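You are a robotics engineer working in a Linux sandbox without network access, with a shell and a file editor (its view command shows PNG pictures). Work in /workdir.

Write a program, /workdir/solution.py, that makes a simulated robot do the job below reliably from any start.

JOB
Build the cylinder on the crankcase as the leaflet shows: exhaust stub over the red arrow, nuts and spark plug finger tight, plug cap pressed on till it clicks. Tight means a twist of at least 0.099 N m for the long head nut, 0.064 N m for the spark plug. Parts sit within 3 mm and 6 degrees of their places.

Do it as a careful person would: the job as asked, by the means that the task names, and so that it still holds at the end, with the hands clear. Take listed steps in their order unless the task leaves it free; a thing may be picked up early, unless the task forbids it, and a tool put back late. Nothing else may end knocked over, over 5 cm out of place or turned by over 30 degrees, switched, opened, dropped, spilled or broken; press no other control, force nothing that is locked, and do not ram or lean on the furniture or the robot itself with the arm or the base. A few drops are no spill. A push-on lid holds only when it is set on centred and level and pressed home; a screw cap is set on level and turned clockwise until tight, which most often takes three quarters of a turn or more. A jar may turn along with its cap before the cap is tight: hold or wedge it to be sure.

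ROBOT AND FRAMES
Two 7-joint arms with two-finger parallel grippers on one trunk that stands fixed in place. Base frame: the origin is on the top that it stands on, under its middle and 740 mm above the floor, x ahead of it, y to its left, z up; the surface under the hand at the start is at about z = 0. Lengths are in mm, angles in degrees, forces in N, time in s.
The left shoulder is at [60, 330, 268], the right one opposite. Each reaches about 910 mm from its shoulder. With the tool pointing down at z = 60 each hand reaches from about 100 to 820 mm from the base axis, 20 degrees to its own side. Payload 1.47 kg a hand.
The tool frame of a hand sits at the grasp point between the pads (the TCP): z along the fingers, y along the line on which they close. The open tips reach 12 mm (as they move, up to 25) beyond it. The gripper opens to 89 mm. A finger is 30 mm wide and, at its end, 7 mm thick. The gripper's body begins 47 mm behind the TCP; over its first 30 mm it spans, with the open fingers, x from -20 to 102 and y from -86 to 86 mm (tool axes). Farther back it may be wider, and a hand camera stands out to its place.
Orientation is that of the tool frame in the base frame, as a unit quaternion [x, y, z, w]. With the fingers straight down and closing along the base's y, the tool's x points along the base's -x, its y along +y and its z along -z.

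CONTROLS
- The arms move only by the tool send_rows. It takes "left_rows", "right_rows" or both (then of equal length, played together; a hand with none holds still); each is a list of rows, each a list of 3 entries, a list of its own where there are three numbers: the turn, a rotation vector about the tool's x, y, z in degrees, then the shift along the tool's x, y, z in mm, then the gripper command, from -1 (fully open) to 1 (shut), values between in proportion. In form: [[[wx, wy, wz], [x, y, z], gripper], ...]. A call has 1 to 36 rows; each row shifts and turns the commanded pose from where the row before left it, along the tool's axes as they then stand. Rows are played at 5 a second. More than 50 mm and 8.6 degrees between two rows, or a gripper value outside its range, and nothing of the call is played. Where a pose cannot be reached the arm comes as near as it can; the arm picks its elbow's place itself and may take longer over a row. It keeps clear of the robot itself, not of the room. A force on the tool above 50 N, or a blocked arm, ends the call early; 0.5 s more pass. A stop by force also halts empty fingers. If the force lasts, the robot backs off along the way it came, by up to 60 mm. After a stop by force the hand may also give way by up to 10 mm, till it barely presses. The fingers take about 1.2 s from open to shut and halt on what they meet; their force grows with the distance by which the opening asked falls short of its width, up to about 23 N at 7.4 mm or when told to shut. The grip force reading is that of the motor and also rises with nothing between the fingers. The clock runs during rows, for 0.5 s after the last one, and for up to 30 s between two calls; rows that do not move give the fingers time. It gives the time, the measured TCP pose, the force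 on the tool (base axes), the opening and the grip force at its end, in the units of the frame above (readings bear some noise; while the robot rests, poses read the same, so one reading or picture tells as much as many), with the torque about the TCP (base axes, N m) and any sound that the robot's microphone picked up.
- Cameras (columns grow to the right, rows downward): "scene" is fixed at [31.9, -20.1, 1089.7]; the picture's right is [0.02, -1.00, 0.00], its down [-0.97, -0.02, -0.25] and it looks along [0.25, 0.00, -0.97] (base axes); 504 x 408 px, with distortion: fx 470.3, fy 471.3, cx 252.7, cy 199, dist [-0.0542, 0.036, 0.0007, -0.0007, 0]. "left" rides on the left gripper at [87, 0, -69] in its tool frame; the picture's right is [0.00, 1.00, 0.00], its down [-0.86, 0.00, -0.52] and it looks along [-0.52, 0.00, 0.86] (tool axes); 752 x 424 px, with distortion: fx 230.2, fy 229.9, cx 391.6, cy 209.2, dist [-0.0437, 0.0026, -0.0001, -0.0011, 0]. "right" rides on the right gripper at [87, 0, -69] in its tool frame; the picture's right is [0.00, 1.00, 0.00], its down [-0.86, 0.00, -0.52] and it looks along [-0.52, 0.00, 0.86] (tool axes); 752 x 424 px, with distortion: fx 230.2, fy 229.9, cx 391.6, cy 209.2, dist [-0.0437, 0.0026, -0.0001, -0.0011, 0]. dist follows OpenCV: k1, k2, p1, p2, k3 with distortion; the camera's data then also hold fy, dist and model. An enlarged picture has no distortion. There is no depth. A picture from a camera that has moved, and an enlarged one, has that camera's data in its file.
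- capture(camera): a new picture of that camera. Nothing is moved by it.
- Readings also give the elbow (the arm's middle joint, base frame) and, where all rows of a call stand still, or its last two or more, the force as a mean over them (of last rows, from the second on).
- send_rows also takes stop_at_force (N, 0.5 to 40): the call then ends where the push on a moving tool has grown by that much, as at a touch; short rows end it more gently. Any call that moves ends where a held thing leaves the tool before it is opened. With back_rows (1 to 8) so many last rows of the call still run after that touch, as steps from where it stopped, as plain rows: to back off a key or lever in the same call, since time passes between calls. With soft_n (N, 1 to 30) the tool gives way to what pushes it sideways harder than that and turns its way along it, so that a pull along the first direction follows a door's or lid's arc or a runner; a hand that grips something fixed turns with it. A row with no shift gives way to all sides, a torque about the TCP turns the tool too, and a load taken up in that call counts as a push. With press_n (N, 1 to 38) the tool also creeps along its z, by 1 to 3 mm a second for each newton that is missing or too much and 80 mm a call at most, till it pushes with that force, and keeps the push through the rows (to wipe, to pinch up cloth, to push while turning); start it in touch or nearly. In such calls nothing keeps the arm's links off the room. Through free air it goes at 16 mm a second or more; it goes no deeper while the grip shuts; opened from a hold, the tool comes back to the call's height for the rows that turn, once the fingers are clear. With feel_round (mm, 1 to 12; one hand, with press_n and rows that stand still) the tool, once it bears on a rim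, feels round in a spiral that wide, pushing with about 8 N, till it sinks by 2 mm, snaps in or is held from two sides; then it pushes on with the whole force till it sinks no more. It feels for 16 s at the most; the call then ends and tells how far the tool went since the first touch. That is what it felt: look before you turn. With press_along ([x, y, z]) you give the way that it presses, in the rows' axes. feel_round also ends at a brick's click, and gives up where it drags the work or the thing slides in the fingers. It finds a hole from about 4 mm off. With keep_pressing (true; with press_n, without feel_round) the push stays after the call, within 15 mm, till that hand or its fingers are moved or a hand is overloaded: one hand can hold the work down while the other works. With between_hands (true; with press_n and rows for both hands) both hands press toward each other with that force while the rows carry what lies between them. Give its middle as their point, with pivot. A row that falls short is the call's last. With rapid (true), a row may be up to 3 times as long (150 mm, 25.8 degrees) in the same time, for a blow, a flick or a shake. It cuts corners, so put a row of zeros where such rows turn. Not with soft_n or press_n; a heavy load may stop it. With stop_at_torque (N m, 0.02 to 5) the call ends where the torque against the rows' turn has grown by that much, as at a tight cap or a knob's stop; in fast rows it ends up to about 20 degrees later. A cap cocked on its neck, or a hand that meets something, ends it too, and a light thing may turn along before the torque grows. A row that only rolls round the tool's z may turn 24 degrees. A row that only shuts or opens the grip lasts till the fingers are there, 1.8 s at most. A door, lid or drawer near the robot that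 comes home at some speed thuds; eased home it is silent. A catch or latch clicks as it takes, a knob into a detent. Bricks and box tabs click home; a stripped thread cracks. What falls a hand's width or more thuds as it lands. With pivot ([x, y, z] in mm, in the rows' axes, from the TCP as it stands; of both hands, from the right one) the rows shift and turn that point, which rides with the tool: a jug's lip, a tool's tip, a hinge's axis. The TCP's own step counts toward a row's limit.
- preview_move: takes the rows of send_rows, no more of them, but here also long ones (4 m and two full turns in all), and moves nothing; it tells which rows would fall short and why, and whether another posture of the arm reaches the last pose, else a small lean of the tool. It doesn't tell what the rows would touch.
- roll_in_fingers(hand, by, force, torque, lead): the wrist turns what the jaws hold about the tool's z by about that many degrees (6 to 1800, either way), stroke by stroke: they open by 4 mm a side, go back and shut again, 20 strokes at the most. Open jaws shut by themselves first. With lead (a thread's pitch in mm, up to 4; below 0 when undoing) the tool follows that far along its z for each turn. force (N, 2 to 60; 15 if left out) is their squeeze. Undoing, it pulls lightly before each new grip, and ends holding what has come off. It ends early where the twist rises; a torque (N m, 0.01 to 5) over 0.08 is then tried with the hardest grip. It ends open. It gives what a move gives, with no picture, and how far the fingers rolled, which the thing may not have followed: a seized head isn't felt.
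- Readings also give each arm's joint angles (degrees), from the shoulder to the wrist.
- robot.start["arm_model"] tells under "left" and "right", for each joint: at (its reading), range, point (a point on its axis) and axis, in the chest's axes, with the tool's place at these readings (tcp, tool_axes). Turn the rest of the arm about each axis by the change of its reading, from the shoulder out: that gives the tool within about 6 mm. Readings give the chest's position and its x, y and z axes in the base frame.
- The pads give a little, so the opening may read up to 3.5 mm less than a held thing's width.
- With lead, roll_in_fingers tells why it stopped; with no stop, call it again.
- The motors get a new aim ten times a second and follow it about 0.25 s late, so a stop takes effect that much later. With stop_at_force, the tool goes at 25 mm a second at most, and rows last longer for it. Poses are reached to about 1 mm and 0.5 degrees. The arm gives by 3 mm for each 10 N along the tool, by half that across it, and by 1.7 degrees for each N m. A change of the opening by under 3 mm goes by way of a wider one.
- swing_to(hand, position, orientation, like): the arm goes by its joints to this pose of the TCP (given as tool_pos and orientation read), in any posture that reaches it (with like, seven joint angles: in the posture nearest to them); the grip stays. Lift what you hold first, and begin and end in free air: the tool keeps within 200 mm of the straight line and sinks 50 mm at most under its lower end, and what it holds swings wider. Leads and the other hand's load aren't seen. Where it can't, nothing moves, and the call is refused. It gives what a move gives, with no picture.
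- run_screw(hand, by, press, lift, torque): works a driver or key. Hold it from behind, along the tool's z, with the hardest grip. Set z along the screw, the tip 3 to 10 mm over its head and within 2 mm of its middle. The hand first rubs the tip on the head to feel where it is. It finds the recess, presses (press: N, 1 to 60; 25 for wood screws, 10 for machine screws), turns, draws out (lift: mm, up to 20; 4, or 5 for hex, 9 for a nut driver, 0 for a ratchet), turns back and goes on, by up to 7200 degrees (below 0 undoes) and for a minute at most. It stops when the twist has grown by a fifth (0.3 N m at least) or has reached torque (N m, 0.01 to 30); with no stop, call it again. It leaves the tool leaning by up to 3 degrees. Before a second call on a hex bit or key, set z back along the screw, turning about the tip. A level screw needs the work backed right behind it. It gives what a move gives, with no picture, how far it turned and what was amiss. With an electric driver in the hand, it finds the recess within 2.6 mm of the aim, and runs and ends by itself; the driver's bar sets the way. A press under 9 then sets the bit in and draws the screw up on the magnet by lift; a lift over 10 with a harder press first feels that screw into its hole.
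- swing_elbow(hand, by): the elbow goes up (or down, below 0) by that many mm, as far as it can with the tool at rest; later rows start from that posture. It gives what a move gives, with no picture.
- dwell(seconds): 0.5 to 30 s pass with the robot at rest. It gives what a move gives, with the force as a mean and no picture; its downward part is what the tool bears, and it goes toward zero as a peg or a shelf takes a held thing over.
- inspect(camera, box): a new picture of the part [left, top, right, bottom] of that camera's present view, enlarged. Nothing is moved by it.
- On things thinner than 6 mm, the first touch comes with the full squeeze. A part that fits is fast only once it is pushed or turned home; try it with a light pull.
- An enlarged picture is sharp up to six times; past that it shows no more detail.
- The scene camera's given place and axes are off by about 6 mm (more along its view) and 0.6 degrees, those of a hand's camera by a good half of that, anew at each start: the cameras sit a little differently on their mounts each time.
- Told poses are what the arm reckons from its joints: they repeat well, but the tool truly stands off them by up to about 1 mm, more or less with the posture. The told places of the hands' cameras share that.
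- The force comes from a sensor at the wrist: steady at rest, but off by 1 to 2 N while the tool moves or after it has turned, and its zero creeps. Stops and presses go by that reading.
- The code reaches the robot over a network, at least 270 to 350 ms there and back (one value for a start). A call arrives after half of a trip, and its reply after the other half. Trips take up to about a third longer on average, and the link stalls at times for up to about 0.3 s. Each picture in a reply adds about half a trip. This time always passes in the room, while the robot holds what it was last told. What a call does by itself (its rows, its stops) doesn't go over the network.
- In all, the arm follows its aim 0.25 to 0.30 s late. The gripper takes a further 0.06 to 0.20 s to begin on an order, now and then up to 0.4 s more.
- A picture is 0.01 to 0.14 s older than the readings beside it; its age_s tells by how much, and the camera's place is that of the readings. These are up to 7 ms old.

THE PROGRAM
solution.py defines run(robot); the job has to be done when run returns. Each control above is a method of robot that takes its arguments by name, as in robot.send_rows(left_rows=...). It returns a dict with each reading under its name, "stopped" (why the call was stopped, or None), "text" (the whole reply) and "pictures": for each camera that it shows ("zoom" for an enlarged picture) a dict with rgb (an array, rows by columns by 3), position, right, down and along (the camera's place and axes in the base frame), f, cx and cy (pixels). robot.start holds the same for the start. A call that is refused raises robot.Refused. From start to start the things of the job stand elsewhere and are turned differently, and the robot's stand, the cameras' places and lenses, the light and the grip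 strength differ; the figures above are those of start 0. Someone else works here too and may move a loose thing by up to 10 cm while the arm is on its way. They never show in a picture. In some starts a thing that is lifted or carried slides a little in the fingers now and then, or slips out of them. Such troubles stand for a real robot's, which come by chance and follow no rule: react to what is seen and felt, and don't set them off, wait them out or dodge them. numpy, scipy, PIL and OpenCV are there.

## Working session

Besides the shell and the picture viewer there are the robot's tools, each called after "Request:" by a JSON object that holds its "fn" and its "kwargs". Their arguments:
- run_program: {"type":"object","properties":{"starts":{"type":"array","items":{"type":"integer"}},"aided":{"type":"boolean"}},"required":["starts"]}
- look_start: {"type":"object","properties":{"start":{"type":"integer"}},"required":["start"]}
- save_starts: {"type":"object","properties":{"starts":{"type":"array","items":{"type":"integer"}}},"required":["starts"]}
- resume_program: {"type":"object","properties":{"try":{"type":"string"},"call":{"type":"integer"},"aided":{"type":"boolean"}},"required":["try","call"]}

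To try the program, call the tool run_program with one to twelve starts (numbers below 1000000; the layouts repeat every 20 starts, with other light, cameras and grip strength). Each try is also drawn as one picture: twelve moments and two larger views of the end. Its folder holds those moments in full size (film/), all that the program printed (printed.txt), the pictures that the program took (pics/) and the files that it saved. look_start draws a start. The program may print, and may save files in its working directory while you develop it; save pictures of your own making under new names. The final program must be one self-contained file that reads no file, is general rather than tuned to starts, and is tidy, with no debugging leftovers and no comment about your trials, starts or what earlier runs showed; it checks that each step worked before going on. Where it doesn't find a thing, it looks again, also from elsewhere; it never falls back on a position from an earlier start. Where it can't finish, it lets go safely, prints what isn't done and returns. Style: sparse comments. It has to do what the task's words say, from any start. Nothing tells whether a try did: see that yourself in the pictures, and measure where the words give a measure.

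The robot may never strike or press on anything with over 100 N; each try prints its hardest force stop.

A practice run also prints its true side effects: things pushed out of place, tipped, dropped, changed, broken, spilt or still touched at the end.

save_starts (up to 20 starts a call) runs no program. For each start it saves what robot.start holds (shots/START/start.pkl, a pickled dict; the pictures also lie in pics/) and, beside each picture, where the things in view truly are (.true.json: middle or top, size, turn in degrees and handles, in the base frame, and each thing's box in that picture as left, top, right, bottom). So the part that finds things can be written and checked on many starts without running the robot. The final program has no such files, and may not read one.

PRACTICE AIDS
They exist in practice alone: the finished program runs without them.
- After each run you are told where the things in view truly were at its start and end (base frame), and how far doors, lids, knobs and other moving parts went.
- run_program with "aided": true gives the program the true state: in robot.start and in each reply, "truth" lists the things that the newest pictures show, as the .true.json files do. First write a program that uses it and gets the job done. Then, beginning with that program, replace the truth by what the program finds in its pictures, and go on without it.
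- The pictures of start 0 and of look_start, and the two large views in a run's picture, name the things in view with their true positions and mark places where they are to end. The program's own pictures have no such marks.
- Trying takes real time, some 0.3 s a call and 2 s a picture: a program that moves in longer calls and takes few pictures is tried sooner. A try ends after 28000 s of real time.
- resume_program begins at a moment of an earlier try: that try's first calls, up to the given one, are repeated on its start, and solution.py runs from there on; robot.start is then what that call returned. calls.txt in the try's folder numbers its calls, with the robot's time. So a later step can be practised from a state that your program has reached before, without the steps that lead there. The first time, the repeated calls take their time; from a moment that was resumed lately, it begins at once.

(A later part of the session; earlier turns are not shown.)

Request:
{"fn": "run_program", "kwargs": {"starts": [42,44,46,40,43,47,49,51,53,57,59], "aided": true}}

```text
start 42: the program ran to its end; ended at 81 s after 43 calls; force stops 0; side effects: none; picture: runs/018_start42/film.png
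truly, at the start (base frame, mm): green base gasket middle [283.0, 295.0, 18.0], turned -90.0 degrees; black cylinder barrel middle [409.0, 160.0, 43.0], turned -90.0 degrees; copper head gasket middle [410.0, 295.0, 18.0], turned -90.0 degrees; cylinder head middle [237.0, 174.0, 22.0], turned 131.0 degrees; hollow dowel middle [224.0, -338.0, 17.0], turned -136.0 degrees; hollow dowel middle [273.0, -103.0, 17.0], turned -151.0 degrees; head washer middle [260.0, -140.0, 18.0], turned -90.0 degrees; head washer middle [260.0, -195.0, 18.0], turned -90.0 degrees; head washer middle [260.0, -250.0, 18.0], turned -90.0 degrees; head washer middle [260.0, -305.0, 18.0], turned -90.0 degrees; long head nut middle [356.0, -187.0, 20.0], turned 125.0 degrees; long head nut middle [473.0, -233.0, 20.0], turned 65.0 degrees; long head nut middle [177.0, -336.0, 10.0], turned 8.0 degrees; long head nut middle [163.0, -154.0, 10.0], turned -73.0 degrees; spark plug middle [413.0, -88.0, 42.0], turned 57.0 degrees; red plug cap middle [241.0, -382.0, 38.0], turned -178.0 degrees
truly, at the end (base frame, mm): green base gasket middle [283.0, 295.0, 18.0], turned -90.0 degrees; black cylinder barrel middle [409.0, 160.0, 43.0], turned -90.0 degrees; copper head gasket middle [410.0, 295.0, 18.0], turned -90.0 degrees; cylinder head middle [237.0, 174.0, 22.0], turned 131.0 degrees; hollow dowel middle [224.0, -338.0, 17.0], turned -136.0 degrees; hollow dowel middle [273.0, -103.0, 17.0], turned -151.0 degrees; head washer middle [260.0, -140.0, 18.0], turned -90.0 degrees; head washer middle [260.0, -195.0, 18.0], turned -90.0 degrees; head washer middle [260.0, -250.0, 18.0], turned -90.0 degrees; head washer middle [260.0, -305.0, 18.0], turned -90.0 degrees; long head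 nut middle [356.0, -187.0, 20.0], turned 125.0 degrees; long head nut middle [473.0, -233.0, 20.0], turned 65.0 degrees; long head nut middle [177.0, -336.0, 10.0], turned 8.0 degrees; long head nut middle [163.0, -154.0, 10.0], turned -73.0 degrees; spark plug middle [413.0, -88.0, 42.0], turned 57.0 degrees; red plug cap middle [241.0, -382.0, 38.0], turned -178.0 degrees

start 44: the program ran to its end; ended at 77 s after 38 calls; force stops 0; side effects: none; picture: runs/018_start44/film.png
truly, at the start (base frame, mm): green base gasket middle [283.0, 395.0, 18.0], turned -90.0 degrees; black cylinder barrel middle [409.0, 276.0, 43.0], turned 47.0 degrees; copper head gasket middle [410.0, 395.0, 18.0], turned -90.0 degrees; cylinder head middle [248.0, 275.0, 22.0], turned -100.0 degrees; hollow dowel middle [351.0, -136.0, 17.0], turned -59.0 degrees; hollow dowel middle [172.0, -22.0, 7.0], turned -8.0 degrees; head washer middle [260.0, -40.0, 18.0], turned -90.0 degrees; head washer middle [260.0, -95.0, 18.0], turned -90.0 degrees; head washer middle [260.0, -150.0, 18.0], turned -90.0 degrees; head washer middle [260.0, -205.0, 18.0], turned -90.0 degrees; long head nut middle [437.0, 132.0, 20.0], turned -112.0 degrees; long head nut middle [382.0, -33.0, 20.0], turned 76.0 degrees; long head nut middle [381.0, -192.0, 20.0], turned 28.0 degrees; long head nut middle [432.0, -17.0, 20.0], turned 104.0 degrees; spark plug middle [419.0, -98.0, 42.0], turned -147.0 degrees; red plug cap middle [424.0, -273.0, 38.0], turned -168.0 degrees
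truly, at the end (base frame, mm): green base gasket middle [283.0, 395.0, 18.0], turned -90.0 degrees; black cylinder barrel middle [409.0, 276.0, 43.0], turned 47.0 degrees; copper head gasket middle [410.0, 395.0, 18.0], turned -90.0 degrees; cylinder head middle [248.0, 275.0, 22.0], turned -100.0 degrees; hollow dowel middle [351.0, -136.0, 17.0], turned -59.0 degrees; hollow dowel middle [172.0, -22.0, 7.0], turned -8.0 degrees; head washer middle [260.0, -40.0, 18.0], turned -90.0 degrees; head washer middle [260.0, -95.0, 18.0], turned -90.0 degrees; head washer middle [260.0, -150.0, 18.0], turned -90.0 degrees; head washer middle [260.0, -205.0, 18.0], turned -90.0 degrees; long head nut middle [437.0, 132.0, 20.0], turned -112.0 degrees; long head nut middle [382.0, -33.0, 20.0], turned 76.0 degrees; long head nut middle [381.0, -192.0, 20.0], turned 28.0 degrees; long head nut middle [432.0, -17.0, 20.0], turned 104.0 degrees; spark plug middle [419.0, -98.0, 42.0], turned -147.0 degrees; red plug cap middle [424.0, -273.0, 38.0], turned -168.0 degrees

start 46: the program ran to its end; ended at 76 s after 42 calls; force stops 0; side effects: none; picture: runs/018_start46/film.png
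truly, at the start (base frame, mm): green base gasket middle [283.0, 345.0, 18.0], turned -90.0 degrees; black cylinder barrel middle [433.0, 58.0, 43.0], turned -178.0 degrees; copper head gasket middle [410.0, 345.0, 18.0], turned -90.0 degrees; cylinder head middle [203.0, 192.0, 21.0], turned -61.0 degrees; hollow dowel middle [164.0, -206.0, 7.0], turned -4.0 degrees; hollow dowel middle [179.0, 30.0, 7.0], turned -66.0 degrees; head washer middle [260.0, -90.0, 18.0], turned -90.0 degrees; head washer middle [260.0, -145.0, 18.0], turned -90.0 degrees; head washer middle [260.0, -200.0, 18.0], turned -90.0 degrees; head washer middle [260.0, -255.0, 18.0], turned -90.0 degrees; long head nut middle [223.0, -221.0, 20.0], turned 165.0 degrees; long head nut middle [392.0, -311.0, 20.0], turned 84.0 degrees; long head nut middle [334.0, -264.0, 20.0], turned -177.0 degrees; long head nut middle [435.0, -274.0, 20.0], turned -110.0 degrees; spark plug middle [451.0, -83.0, 42.0], turned -67.0 degrees; red plug cap middle [464.0, -165.0, 38.0], turned -61.0 degrees
truly, at the end (base frame, mm): green base gasket middle [283.0, 345.0, 18.0], turned -90.0 degrees; black cylinder barrel middle [433.0, 58.0, 43.0], turned -178.0 degrees; copper head gasket middle [410.0, 345.0, 18.0], turned -90.0 degrees; cylinder head middle [203.0, 192.0, 21.0], turned -61.0 degrees; hollow dowel middle [164.0, -206.0, 7.0], turned -4.0 degrees; hollow dowel middle [179.0, 30.0, 7.0], turned -66.0 degrees; head washer middle [260.0, -90.0, 18.0], turned -90.0 degrees; head washer middle [260.0, -145.0, 18.0], turned -90.0 degrees; head washer middle [260.0, -200.0, 18.0], turned -90.0 degrees; head washer middle [260.0, -255.0, 18.0], turned -90.0 degrees; long head nut middle [223.0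, -221.0, 20.0], turned 165.0 degrees; long head nut middle [392.0, -311.0, 20.0], turned 84.0 degrees; long head nut middle [334.0, -264.0, 20.0], turned -177.0 degrees; long head nut middle [435.0, -274.0, 20.0], turned -110.0 degrees; spark plug middle [451.0, -83.0, 42.0], turned -67.0 degrees; red plug cap middle [464.0, -165.0, 38.0], turned -61.0 degrees

start 40: the program ran to its end; ended at 235 s after 91 calls; force stops 0; side effects: none; picture: runs/018_start40/film.png
truly, at the start (base frame, mm): green base gasket middle [233.0, 295.0, 18.0], turned -90.0 degrees; black cylinder barrel middle [359.0, 160.0, 43.0], turned -90.0 degrees; copper head gasket middle [360.0, 295.0, 18.0], turned -90.0 degrees; cylinder head middle [233.0, 173.0, 22.0], turned 122.0 degrees; hollow dowel middle [363.0, 17.0, 17.0], turned -82.0 degrees; head washer middle [210.0, -140.0, 18.0], turned -90.0 degrees; head washer middle [210.0, -195.0, 18.0], turned -90.0 degrees; head washer middle [210.0, -250.0, 18.0], turned -90.0 degrees; head washer middle [210.0, -305.0, 18.0], turned -90.0 degrees; long head nut middle [142.0, -271.0, 7.0], turned 82.0 degrees; long head nut middle [307.0, -322.0, 20.0], turned 155.0 degrees; long head nut middle [457.0, -356.0, 7.0], turned 87.0 degrees; long head nut middle [413.0, -17.0, 20.0], turned 122.0 degrees; spark plug middle [138.0, -126.0, 32.0], turned 120.0 degrees; red plug cap middle [332.0, -173.0, 38.0], turned 31.0 degrees; red t-shirt middle [294.0, -734.0, 53.0], its own corners (two of the hem, then the upper outer ends) [[284.0, -669.0, 6.0], [258.0, -681.0, 5.0], [295.0, -648.0, 5.0], [187.0, -713.0, 58.0]], the middle of its top edge [257.0, -767.0, 107.0], 11% lying open
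truly, at the end (base frame, mm): green base gasket middle [233.0, 295.0, 18.0], turned -90.0 degrees; black cylinder barrel middle [359.0, 160.0, 43.0], turned -90.0 degrees; copper head gasket middle [360.0, 295.0, 18.0], turned -90.0 degrees; cylinder head middle [233.0, 173.0, 22.0], turned 122.0 degrees; hollow dowel middle [363.0, 17.0, 17.0], turned -82.0 degrees; head washer middle [210.0, -140.0, 18.0], turned -90.0 degrees; head washer middle [210.0, -195.0, 18.0], turned -90.0 degrees; head washer middle [210.0, -250.0, 18.0], turned -90.0 degrees; head washer middle [210.0, -305.0, 18.0], turned -90.0 degrees; long head nut middle [142.0, -271.0, 7.0], turned 82.0 degrees; long head nut middle [307.0, -322.0, 20.0], turned 155.0 degrees; long head nut middle [398.0, -370.0, 20.0], turned 28.0 degrees; long head nut middle [413.0, -17.0, 20.0], turned 122.0 degrees; spark plug middle [138.0, -126.0, 32.0], turned 120.0 degrees; red plug cap middle [332.0, -173.0, 38.0], turned 31.0 degrees; crankcase stand middle [250.0, -10.0, 93.0], turned -90.0 degrees

start 43: the program ran to its end; ended at 145 s after 62 calls; force stops 0; side effects: none; picture: runs/018_start43/film.png
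truly, at the start (base frame, mm): green base gasket middle [283.0, 395.0, 18.0], turned -90.0 degrees; black cylinder barrel middle [409.0, 260.0, 43.0], turned -90.0 degrees; copper head gasket middle [410.0, 395.0, 18.0], turned -90.0 degrees; cylinder head middle [201.0, 249.0, 21.0], turned -115.0 degrees; hollow dowel middle [359.0, -11.0, 17.0], turned 50.0 degrees; hollow dowel middle [299.0, -144.0, 17.0], turned -46.0 degrees; head washer middle [260.0, -40.0, 18.0], turned -90.0 degrees; head washer middle [260.0, -95.0, 18.0], turned -90.0 degrees; head washer middle [260.0, -150.0, 18.0], turned -90.0 degrees; head washer middle [260.0, -205.0, 18.0], turned -90.0 degrees; long head nut middle [338.0, -269.0, 20.0], turned -109.0 degrees; long head nut middle [180.0, 164.0, 10.0], turned 56.0 degrees; long head nut middle [470.0, 67.0, 20.0], turned -131.0 degrees; long head nut middle [402.0, -319.0, 7.0], turned 76.0 degrees; spark plug middle [213.0, -66.0, 42.0], turned -105.0 degrees; red plug cap middle [290.0, -263.0, 38.0], turned -79.0 degrees
truly, at the end (base frame, mm): green base gasket middle [283.0, 395.0, 18.0], turned -90.0 degrees; black cylinder barrel middle [409.0, 260.0, 43.0], turned -90.0 degrees; copper head gasket middle [410.0, 395.0, 18.0], turned -90.0 degrees; cylinder head middle [201.0, 249.0, 21.0], turned -115.0 degrees; hollow dowel middle [359.0, -11.0, 17.0], turned 50.0 degrees; hollow dowel middle [299.0, -144.0, 17.0], turned -46.0 degrees; head washer middle [260.0, -40.0, 18.0], turned -90.0 degrees; head washer middle [260.0, -95.0, 18.0], turned -90.0 degrees; head washer middle [260.0, -150.0, 18.0], turned -90.0 degrees; head washer middle [260.0, -205.0, 18.0], turned -90.0 degrees; long head nut middle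 [338.0, -269.0, 20.0], turned -109.0 degrees; long head nut middle [180.0, 164.0, 10.0], turned 56.0 degrees; long head nut middle [470.0, 67.0, 20.0], turned -131.0 degrees; long head nut middle [451.0, -269.0, 20.0], turned 90.0 degrees; spark plug middle [213.0, -66.0, 42.0], turned -105.0 degrees; red plug cap middle [290.0, -263.0, 38.0], turned -79.0 degrees

start 47: the program ran to its end; ended at 258 s after 95 calls; force stops 0; side effects: none; picture: runs/018_start47/film.png
truly, at the start (base frame, mm): green base gasket middle [283.0, 345.0, 18.0], turned -90.0 degrees; black cylinder barrel middle [409.0, 210.0, 43.0], turned -90.0 degrees; copper head gasket middle [410.0, 345.0, 18.0], turned -90.0 degrees; cylinder head middle [251.0, 217.0, 22.0], turned 177.0 degrees; hollow dowel middle [378.0, -153.0, 17.0], turned 55.0 degrees; hollow dowel middle [172.0, -140.0, 7.0], turned -74.0 degrees; head washer middle [260.0, -90.0, 18.0], turned -90.0 degrees; head washer middle [260.0, -145.0, 18.0], turned -90.0 degrees; head washer middle [260.0, -200.0, 18.0], turned -90.0 degrees; head washer middle [260.0, -255.0, 18.0], turned -90.0 degrees; long head nut middle [297.0, -187.0, 20.0], turned 141.0 degrees; long head nut middle [353.0, -241.0, 20.0], turned 90.0 degrees; long head nut middle [412.0, 26.0, 20.0], turned 95.0 degrees; long head nut middle [262.0, -374.0, 7.0], turned -5.0 degrees; spark plug middle [150.0, -109.0, 9.0], turned -1.0 degrees; red plug cap middle [457.0, -321.0, 38.0], turned 6.0 degrees
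truly, at the end (base frame, mm): green base gasket middle [283.0, 345.0, 18.0], turned -90.0 degrees; black cylinder barrel middle [409.0, 210.0, 43.0], turned -90.0 degrees; copper head gasket middle [410.0, 345.0, 18.0], turned -90.0 degrees; cylinder head middle [251.0, 217.0, 22.0], turned 177.0 degrees; hollow dowel middle [378.0, -153.0, 17.0], turned 55.0 degrees; hollow dowel middle [172.0, -140.0, 7.0], turned -74.0 degrees; head washer middle [260.0, -90.0, 18.0], turned -90.0 degrees; head washer middle [260.0, -145.0, 18.0], turned -90.0 degrees; head washer middle [260.0, -200.0, 18.0], turned -90.0 degrees; head washer middle [260.0, -255.0, 18.0], turned -90.0 degrees; long head nut middle [297.0, -187.0, 20.0], turned 141.0 degrees; long head nut middle [353.0, -241.0, 20.0], turned 90.0 degrees; long head nut middle [412.0, 26.0, 20.0], turned 95.0 degrees; long head nut middle [262.0, -374.0, 7.0], turned -5.0 degrees; spark plug middle [450.0, -141.0, 42.0], turned 149.0 degrees; red plug cap middle [457.0, -321.0, 38.0], turned 6.0 degrees

start 49: the program ran to its end; ended at 196 s after 82 calls; force stops 0; side effects: none; picture: runs/018_start49/film.png
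truly, at the start (base frame, mm): green base gasket middle [283.0, 345.0, 18.0], turned -90.0 degrees; black cylinder barrel middle [437.0, 187.0, 43.0], turned -76.0 degrees; copper head gasket middle [410.0, 345.0, 18.0], turned -90.0 degrees; cylinder head middle [275.0, 210.0, 22.0], turned -90.0 degrees; hollow dowel middle [162.0, -61.0, 7.0], turned 28.0 degrees; hollow dowel middle [169.0, 117.0, 7.0], turned 162.0 degrees; head washer middle [260.0, -90.0, 18.0], turned -90.0 degrees; head washer middle [260.0, -145.0, 18.0], turned -90.0 degrees; head washer middle [260.0, -200.0, 18.0], turned -90.0 degrees; head washer middle [260.0, -255.0, 18.0], turned -90.0 degrees; long head nut middle [421.0, -332.0, 20.0], turned 100.0 degrees; long head nut middle [504.0, -168.0, 7.0], turned -91.0 degrees; long head nut middle [179.0, -248.0, 10.0], turned -99.0 degrees; long head nut middle [501.0, -110.0, 7.0], turned -86.0 degrees; spark plug middle [302.0, -305.0, 42.0], turned -23.0 degrees; red plug cap middle [287.0, -381.0, 10.0], turned -3.0 degrees
truly, at the end (base frame, mm): green base gasket middle [283.0, 345.0, 18.0], turned -90.0 degrees; black cylinder barrel middle [437.0, 187.0, 43.0], turned -76.0 degrees; copper head gasket middle [410.0, 345.0, 18.0], turned -90.0 degrees; cylinder head middle [275.0, 210.0, 22.0], turned -90.0 degrees; head washer middle [260.0, -90.0, 18.0], turned -90.0 degrees; head washer middle [260.0, -145.0, 18.0], turned -90.0 degrees; head washer middle [260.0, -200.0, 18.0], turned -90.0 degrees; head washer middle [260.0, -255.0, 18.0], turned -90.0 degrees; long head nut middle [421.0, -332.0, 20.0], turned 100.0 degrees; long head nut middle [504.0, -168.0, 7.0], turned -91.0 degrees; long head nut middle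 [179.0, -248.0, 10.0], turned -99.0 degrees; long head nut middle [507.0, -140.0, 7.0], turned -90.0 degrees; spark plug middle [302.0, -305.0, 42.0], turned -23.0 degrees; red plug cap middle [287.0, -381.0, 10.0], turned -3.0 degrees; red t-shirt middle [344.0, -684.0, 53.0], its own corners (two of the hem, then the upper outer ends) [[334.0, -619.0, 6.0], [308.0, -631.0, 5.0], [345.0, -598.0, 5.0], [237.0, -663.0, 58.0]], the middle of its top edge [307.0, -717.0, 107.0], 11% lying open; large white tub middle [235.0, -690.0, 43.0], turned -90.0 degrees
DEV ABORT RuntimeError('too many recoveries')

start 51: the program ran to its end; ended at 203 s after 82 calls; force stops 0; side effects: none; picture: runs/018_start51/film.png
truly, at the start (base frame, mm): green base gasket middle [283.0, 345.0, 18.0], turned -90.0 degrees; black cylinder barrel middle [442.0, 191.0, 43.0], turned -12.0 degrees; copper head gasket middle [410.0, 345.0, 18.0], turned -90.0 degrees; cylinder head middle [196.0, 221.0, 20.0], turned 164.0 degrees; hollow dowel middle [322.0, -92.0, 17.0], turned 162.0 degrees; hollow dowel middle [292.0, -292.0, 17.0], turned 8.0 degrees; head washer middle [260.0, -90.0, 18.0], turned -90.0 degrees; head washer middle [260.0, -145.0, 18.0], turned -90.0 degrees; head washer middle [260.0, -200.0, 18.0], turned -90.0 degrees; head washer middle [260.0, -255.0, 18.0], turned -90.0 degrees; long head nut middle [242.0, 138.0, 20.0], turned -38.0 degrees; long head nut middle [442.0, 53.0, 20.0], turned -49.0 degrees; long head nut middle [489.0, -295.0, 10.0], turned -62.0 degrees; long head nut middle [198.0, -146.0, 7.0], turned -46.0 degrees; spark plug middle [223.0, -279.0, 42.0], turned -40.0 degrees; red plug cap middle [222.0, -218.0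, 38.0], turned -160.0 degrees
truly, at the end (base frame, mm): green base gasket middle [283.0, 345.0, 18.0], turned -90.0 degrees; black cylinder barrel middle [442.0, 191.0, 43.0], turned -12.0 degrees; copper head gasket middle [410.0, 345.0, 18.0], turned -90.0 degrees; cylinder head middle [196.0, 221.0, 20.0], turned 164.0 degrees; hollow dowel middle [322.0, -92.0, 17.0], turned 162.0 degrees; hollow dowel middle [292.0, -292.0, 17.0], turned 8.0 degrees; head washer middle [260.0, -90.0, 18.0], turned -90.0 degrees; head washer middle [260.0, -145.0, 18.0], turned -90.0 degrees; head washer middle [260.0, -200.0, 18.0], turned -90.0 degrees; head washer middle [260.0, -255.0, 18.0], turned -90.0 degrees; long head nut middle [242.0, 138.0, 20.0], turned -38.0 degrees; long head nut middle [442.0, 53.0, 20.0], turned -49.0 degrees; long head nut middle [489.0, -295.0, 10.0], turned -62.0 degrees; long head nut middle [198.0, -146.0, 7.0], turned -46.0 degrees; spark plug middle [223.0, -279.0, 42.0], turned -40.0 degrees; red plug cap middle [222.0, -218.0, 38.0], turned -160.0 degrees

start 53: the program ran to its end; ended at 197 s after 86 calls; force stops 0; side effects: none; picture: runs/018_start53/film.png
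truly, at the start (base frame, mm): green base gasket middle [283.0, 345.0, 18.0], turned -90.0 degrees; black cylinder barrel middle [362.0, 206.0, 43.0], turned -1.0 degrees; copper head gasket middle [410.0, 345.0, 18.0], turned -90.0 degrees; cylinder head middle [205.0, 228.0, 21.0], turned -102.0 degrees; hollow dowel middle [413.0, -367.0, 7.0], turned 56.0 degrees; hollow dowel middle [491.0, -269.0, 7.0], turned -39.0 degrees; head washer middle [260.0, -90.0, 18.0], turned -90.0 degrees; head washer middle [260.0, -145.0, 18.0], turned -90.0 degrees; head washer middle [260.0, -200.0, 18.0], turned -90.0 degrees; head washer middle [260.0, -255.0, 18.0], turned -90.0 degrees; long head nut middle [421.0, 87.0, 20.0], turned -61.0 degrees; long head nut middle [433.0, -194.0, 20.0], turned 41.0 degrees; long head nut middle [465.0, -54.0, 20.0], turned 134.0 degrees; long head nut middle [365.0, -281.0, 20.0], turned -70.0 degrees; spark plug middle [411.0, 46.0, 42.0], turned 36.0 degrees; red plug cap middle [182.0, -307.0, 10.0], turned 92.0 degrees
truly, at the end (base frame, mm): green base gasket middle [283.0, 345.0, 18.0], turned -90.0 degrees; black cylinder barrel middle [362.0, 206.0, 43.0], turned -1.0 degrees; copper head gasket middle [410.0, 345.0, 18.0], turned -90.0 degrees; cylinder head middle [205.0, 228.0, 21.0], turned -102.0 degrees; hollow dowel middle [413.0, -367.0, 7.0], turned 56.0 degrees; hollow dowel middle [491.0, -269.0, 7.0], turned -39.0 degrees; head washer middle [260.0, -90.0, 18.0], turned -90.0 degrees; head washer middle [260.0, -145.0, 18.0], turned -90.0 degrees; head washer middle [260.0, -200.0, 18.0], turned -90.0 degrees; head washer middle [260.0, -255.0, 18.0], turned -90.0 degrees; long head nut middle [421.0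, 87.0, 20.0], turned -61.0 degrees; long head nut middle [433.0, -194.0, 20.0], turned 41.0 degrees; long head nut middle [465.0, -54.0, 20.0], turned 134.0 degrees; long head nut middle [365.0, -281.0, 20.0], turned -70.0 degrees; spark plug middle [411.0, 46.0, 42.0], turned 36.0 degrees; red plug cap middle [308.0, -172.0, 38.0], turned 175.0 degrees

start 57: the program ran to its end; ended at 845 s after 309 calls; force stops 0; side effects: none; picture: runs/018_start57/film.png
truly, at the start (base frame, mm): green base gasket middle [283.0, 345.0, 18.0], turned -90.0 degrees; black cylinder barrel middle [409.0, 210.0, 43.0], turned -90.0 degrees; copper head gasket middle [410.0, 345.0, 18.0], turned -90.0 degrees; cylinder head middle [172.0, 201.0, 17.0], turned -88.0 degrees; hollow dowel middle [356.0, -301.0, 17.0], turned -68.0 degrees; hollow dowel middle [204.0, -119.0, 7.0], turned -100.0 degrees; head washer middle [260.0, -90.0, 18.0], turned -90.0 degrees; head washer middle [260.0, -145.0, 18.0], turned -90.0 degrees; head washer middle [260.0, -200.0, 18.0], turned -90.0 degrees; head washer middle [260.0, -255.0, 18.0], turned -90.0 degrees; long head nut middle [196.0, -301.0, 10.0], turned -105.0 degrees; long head nut middle [451.0, 103.0, 20.0], turned 112.0 degrees; long head nut middle [342.0, -331.0, 20.0], turned 0.0 degrees; long head nut middle [177.0, -63.0, 10.0], turned -122.0 degrees; spark plug middle [513.0, -167.0, 16.0], turned 149.0 degrees; red plug cap middle [223.0, -82.0, 38.0], turned 151.0 degrees
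truly, at the end (base frame, mm): green base gasket middle [300.0, 40.0, 73.0], turned -89.0 degrees; black cylinder barrel middle [293.0, 39.0, 106.0], turned -89.0 degrees; copper head gasket middle [299.0, 40.0, 140.0], turned -180.0 degrees; cylinder head middle [301.0, 40.0, 152.0], turned -90.0 degrees; hollow dowel middle [329.0, 11.0, 72.0], turned -36.0 degrees; hollow dowel middle [271.0, 69.0, 72.0], turned -81.0 degrees; head washer middle [271.0, 69.0, 165.0], turned -75.0 degrees; head washer middle [329.0, 11.0, 165.0], turned -90.0 degrees; head washer middle [329.0, 69.0, 165.0], turned -59.0 degrees; head washer middle [271.0, 11.0, 165.0], turned -74.0 degrees; long head nut middle [196.0, -301.0, 10.0], turned -105.0 degrees; long head nut middle [414.0, 157.0, 20.0], turned 114.0 degrees; long head nut middle [329.0, 11.0, 176.0], turned 153.0 degrees; long head nut middle [271.0, 69.0, 176.0], turned -12.0 degrees; spark plug middle [513.0, -167.0, 16.0], turned 149.0 degrees; red plug cap middle [223.0, -82.0, 38.0], turned 151.0 degrees
the dowel is not where it was seen; trying again
the fingers missed the nut; trying again
the left arm did not get there (out of reach); trying again
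the left arm did not get there (out of reach); trying again
the nut is not where it was seen; trying again
the left arm did not get there (out of reach); trying again
the left arm did not get there (out of reach); trying again
DEV ABORT RuntimeError('too many recoveries')

start 59: the program ran to its end; ended at 78 s after 41 calls; force stops 0; side effects: none; picture: runs/018_start59/film.png
truly, at the start (base frame, mm): green base gasket middle [283.0, 245.0, 18.0], turned -90.0 degrees; black cylinder barrel middle [409.0, 110.0, 43.0], turned -90.0 degrees; copper head gasket middle [410.0, 245.0, 18.0], turned -90.0 degrees; cylinder head middle [205.0, 111.0, 21.0], turned 108.0 degrees; hollow dowel middle [452.0, -36.0, 17.0], turned -155.0 degrees; hollow dowel middle [349.0, -199.0, 17.0], turned 10.0 degrees; head washer middle [260.0, -190.0, 18.0], turned -90.0 degrees; head washer middle [260.0, -245.0, 18.0], turned -90.0 degrees; head washer middle [260.0, -300.0, 18.0], turned -90.0 degrees; head washer middle [260.0, -355.0, 18.0], turned -90.0 degrees; long head nut middle [491.0, 24.0, 10.0], turned 45.0 degrees; long head nut middle [190.0, -390.0, 7.0], turned -80.0 degrees; long head nut middle [425.0, -228.0, 20.0], turned 104.0 degrees; long head nut middle [421.0, -305.0, 20.0], turned 28.0 degrees; spark plug middle [354.0, -167.0, 42.0], turned -168.0 degrees; red plug cap middle [212.0, -422.0, 38.0], turned -51.0 degrees
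truly, at the end (base frame, mm): green base gasket middle [283.0, 245.0, 18.0], turned -90.0 degrees; black cylinder barrel middle [409.0, 110.0, 43.0], turned -90.0 degrees; copper head gasket middle [410.0, 245.0, 18.0], turned -90.0 degrees; cylinder head middle [205.0, 111.0, 21.0], turned 108.0 degrees; hollow dowel middle [452.0, -36.0, 17.0], turned -155.0 degrees; hollow dowel middle [349.0, -199.0, 17.0], turned 10.0 degrees; head washer middle [260.0, -190.0, 18.0], turned -90.0 degrees; head washer middle [260.0, -245.0, 18.0], turned -90.0 degrees; head washer middle [260.0, -300.0, 18.0], turned -90.0 degrees; head washer middle [260.0, -355.0, 18.0], turned -90.0 degrees; long head nut middle [491.0, 24.0, 10.0], turned 45.0 degrees; long head nut middle [190.0, -390.0, 7.0], turned -80.0 degrees; long head nut middle [425.0, -228.0, 20.0], turned 104.0 degrees; long head nut middle [421.0, -305.0, 20.0], turned 28.0 degrees; spark plug middle [354.0, -167.0, 42.0], turned -168.0 degrees; red plug cap middle [212.0, -422.0, 38.0], turned -51.0 degrees
```

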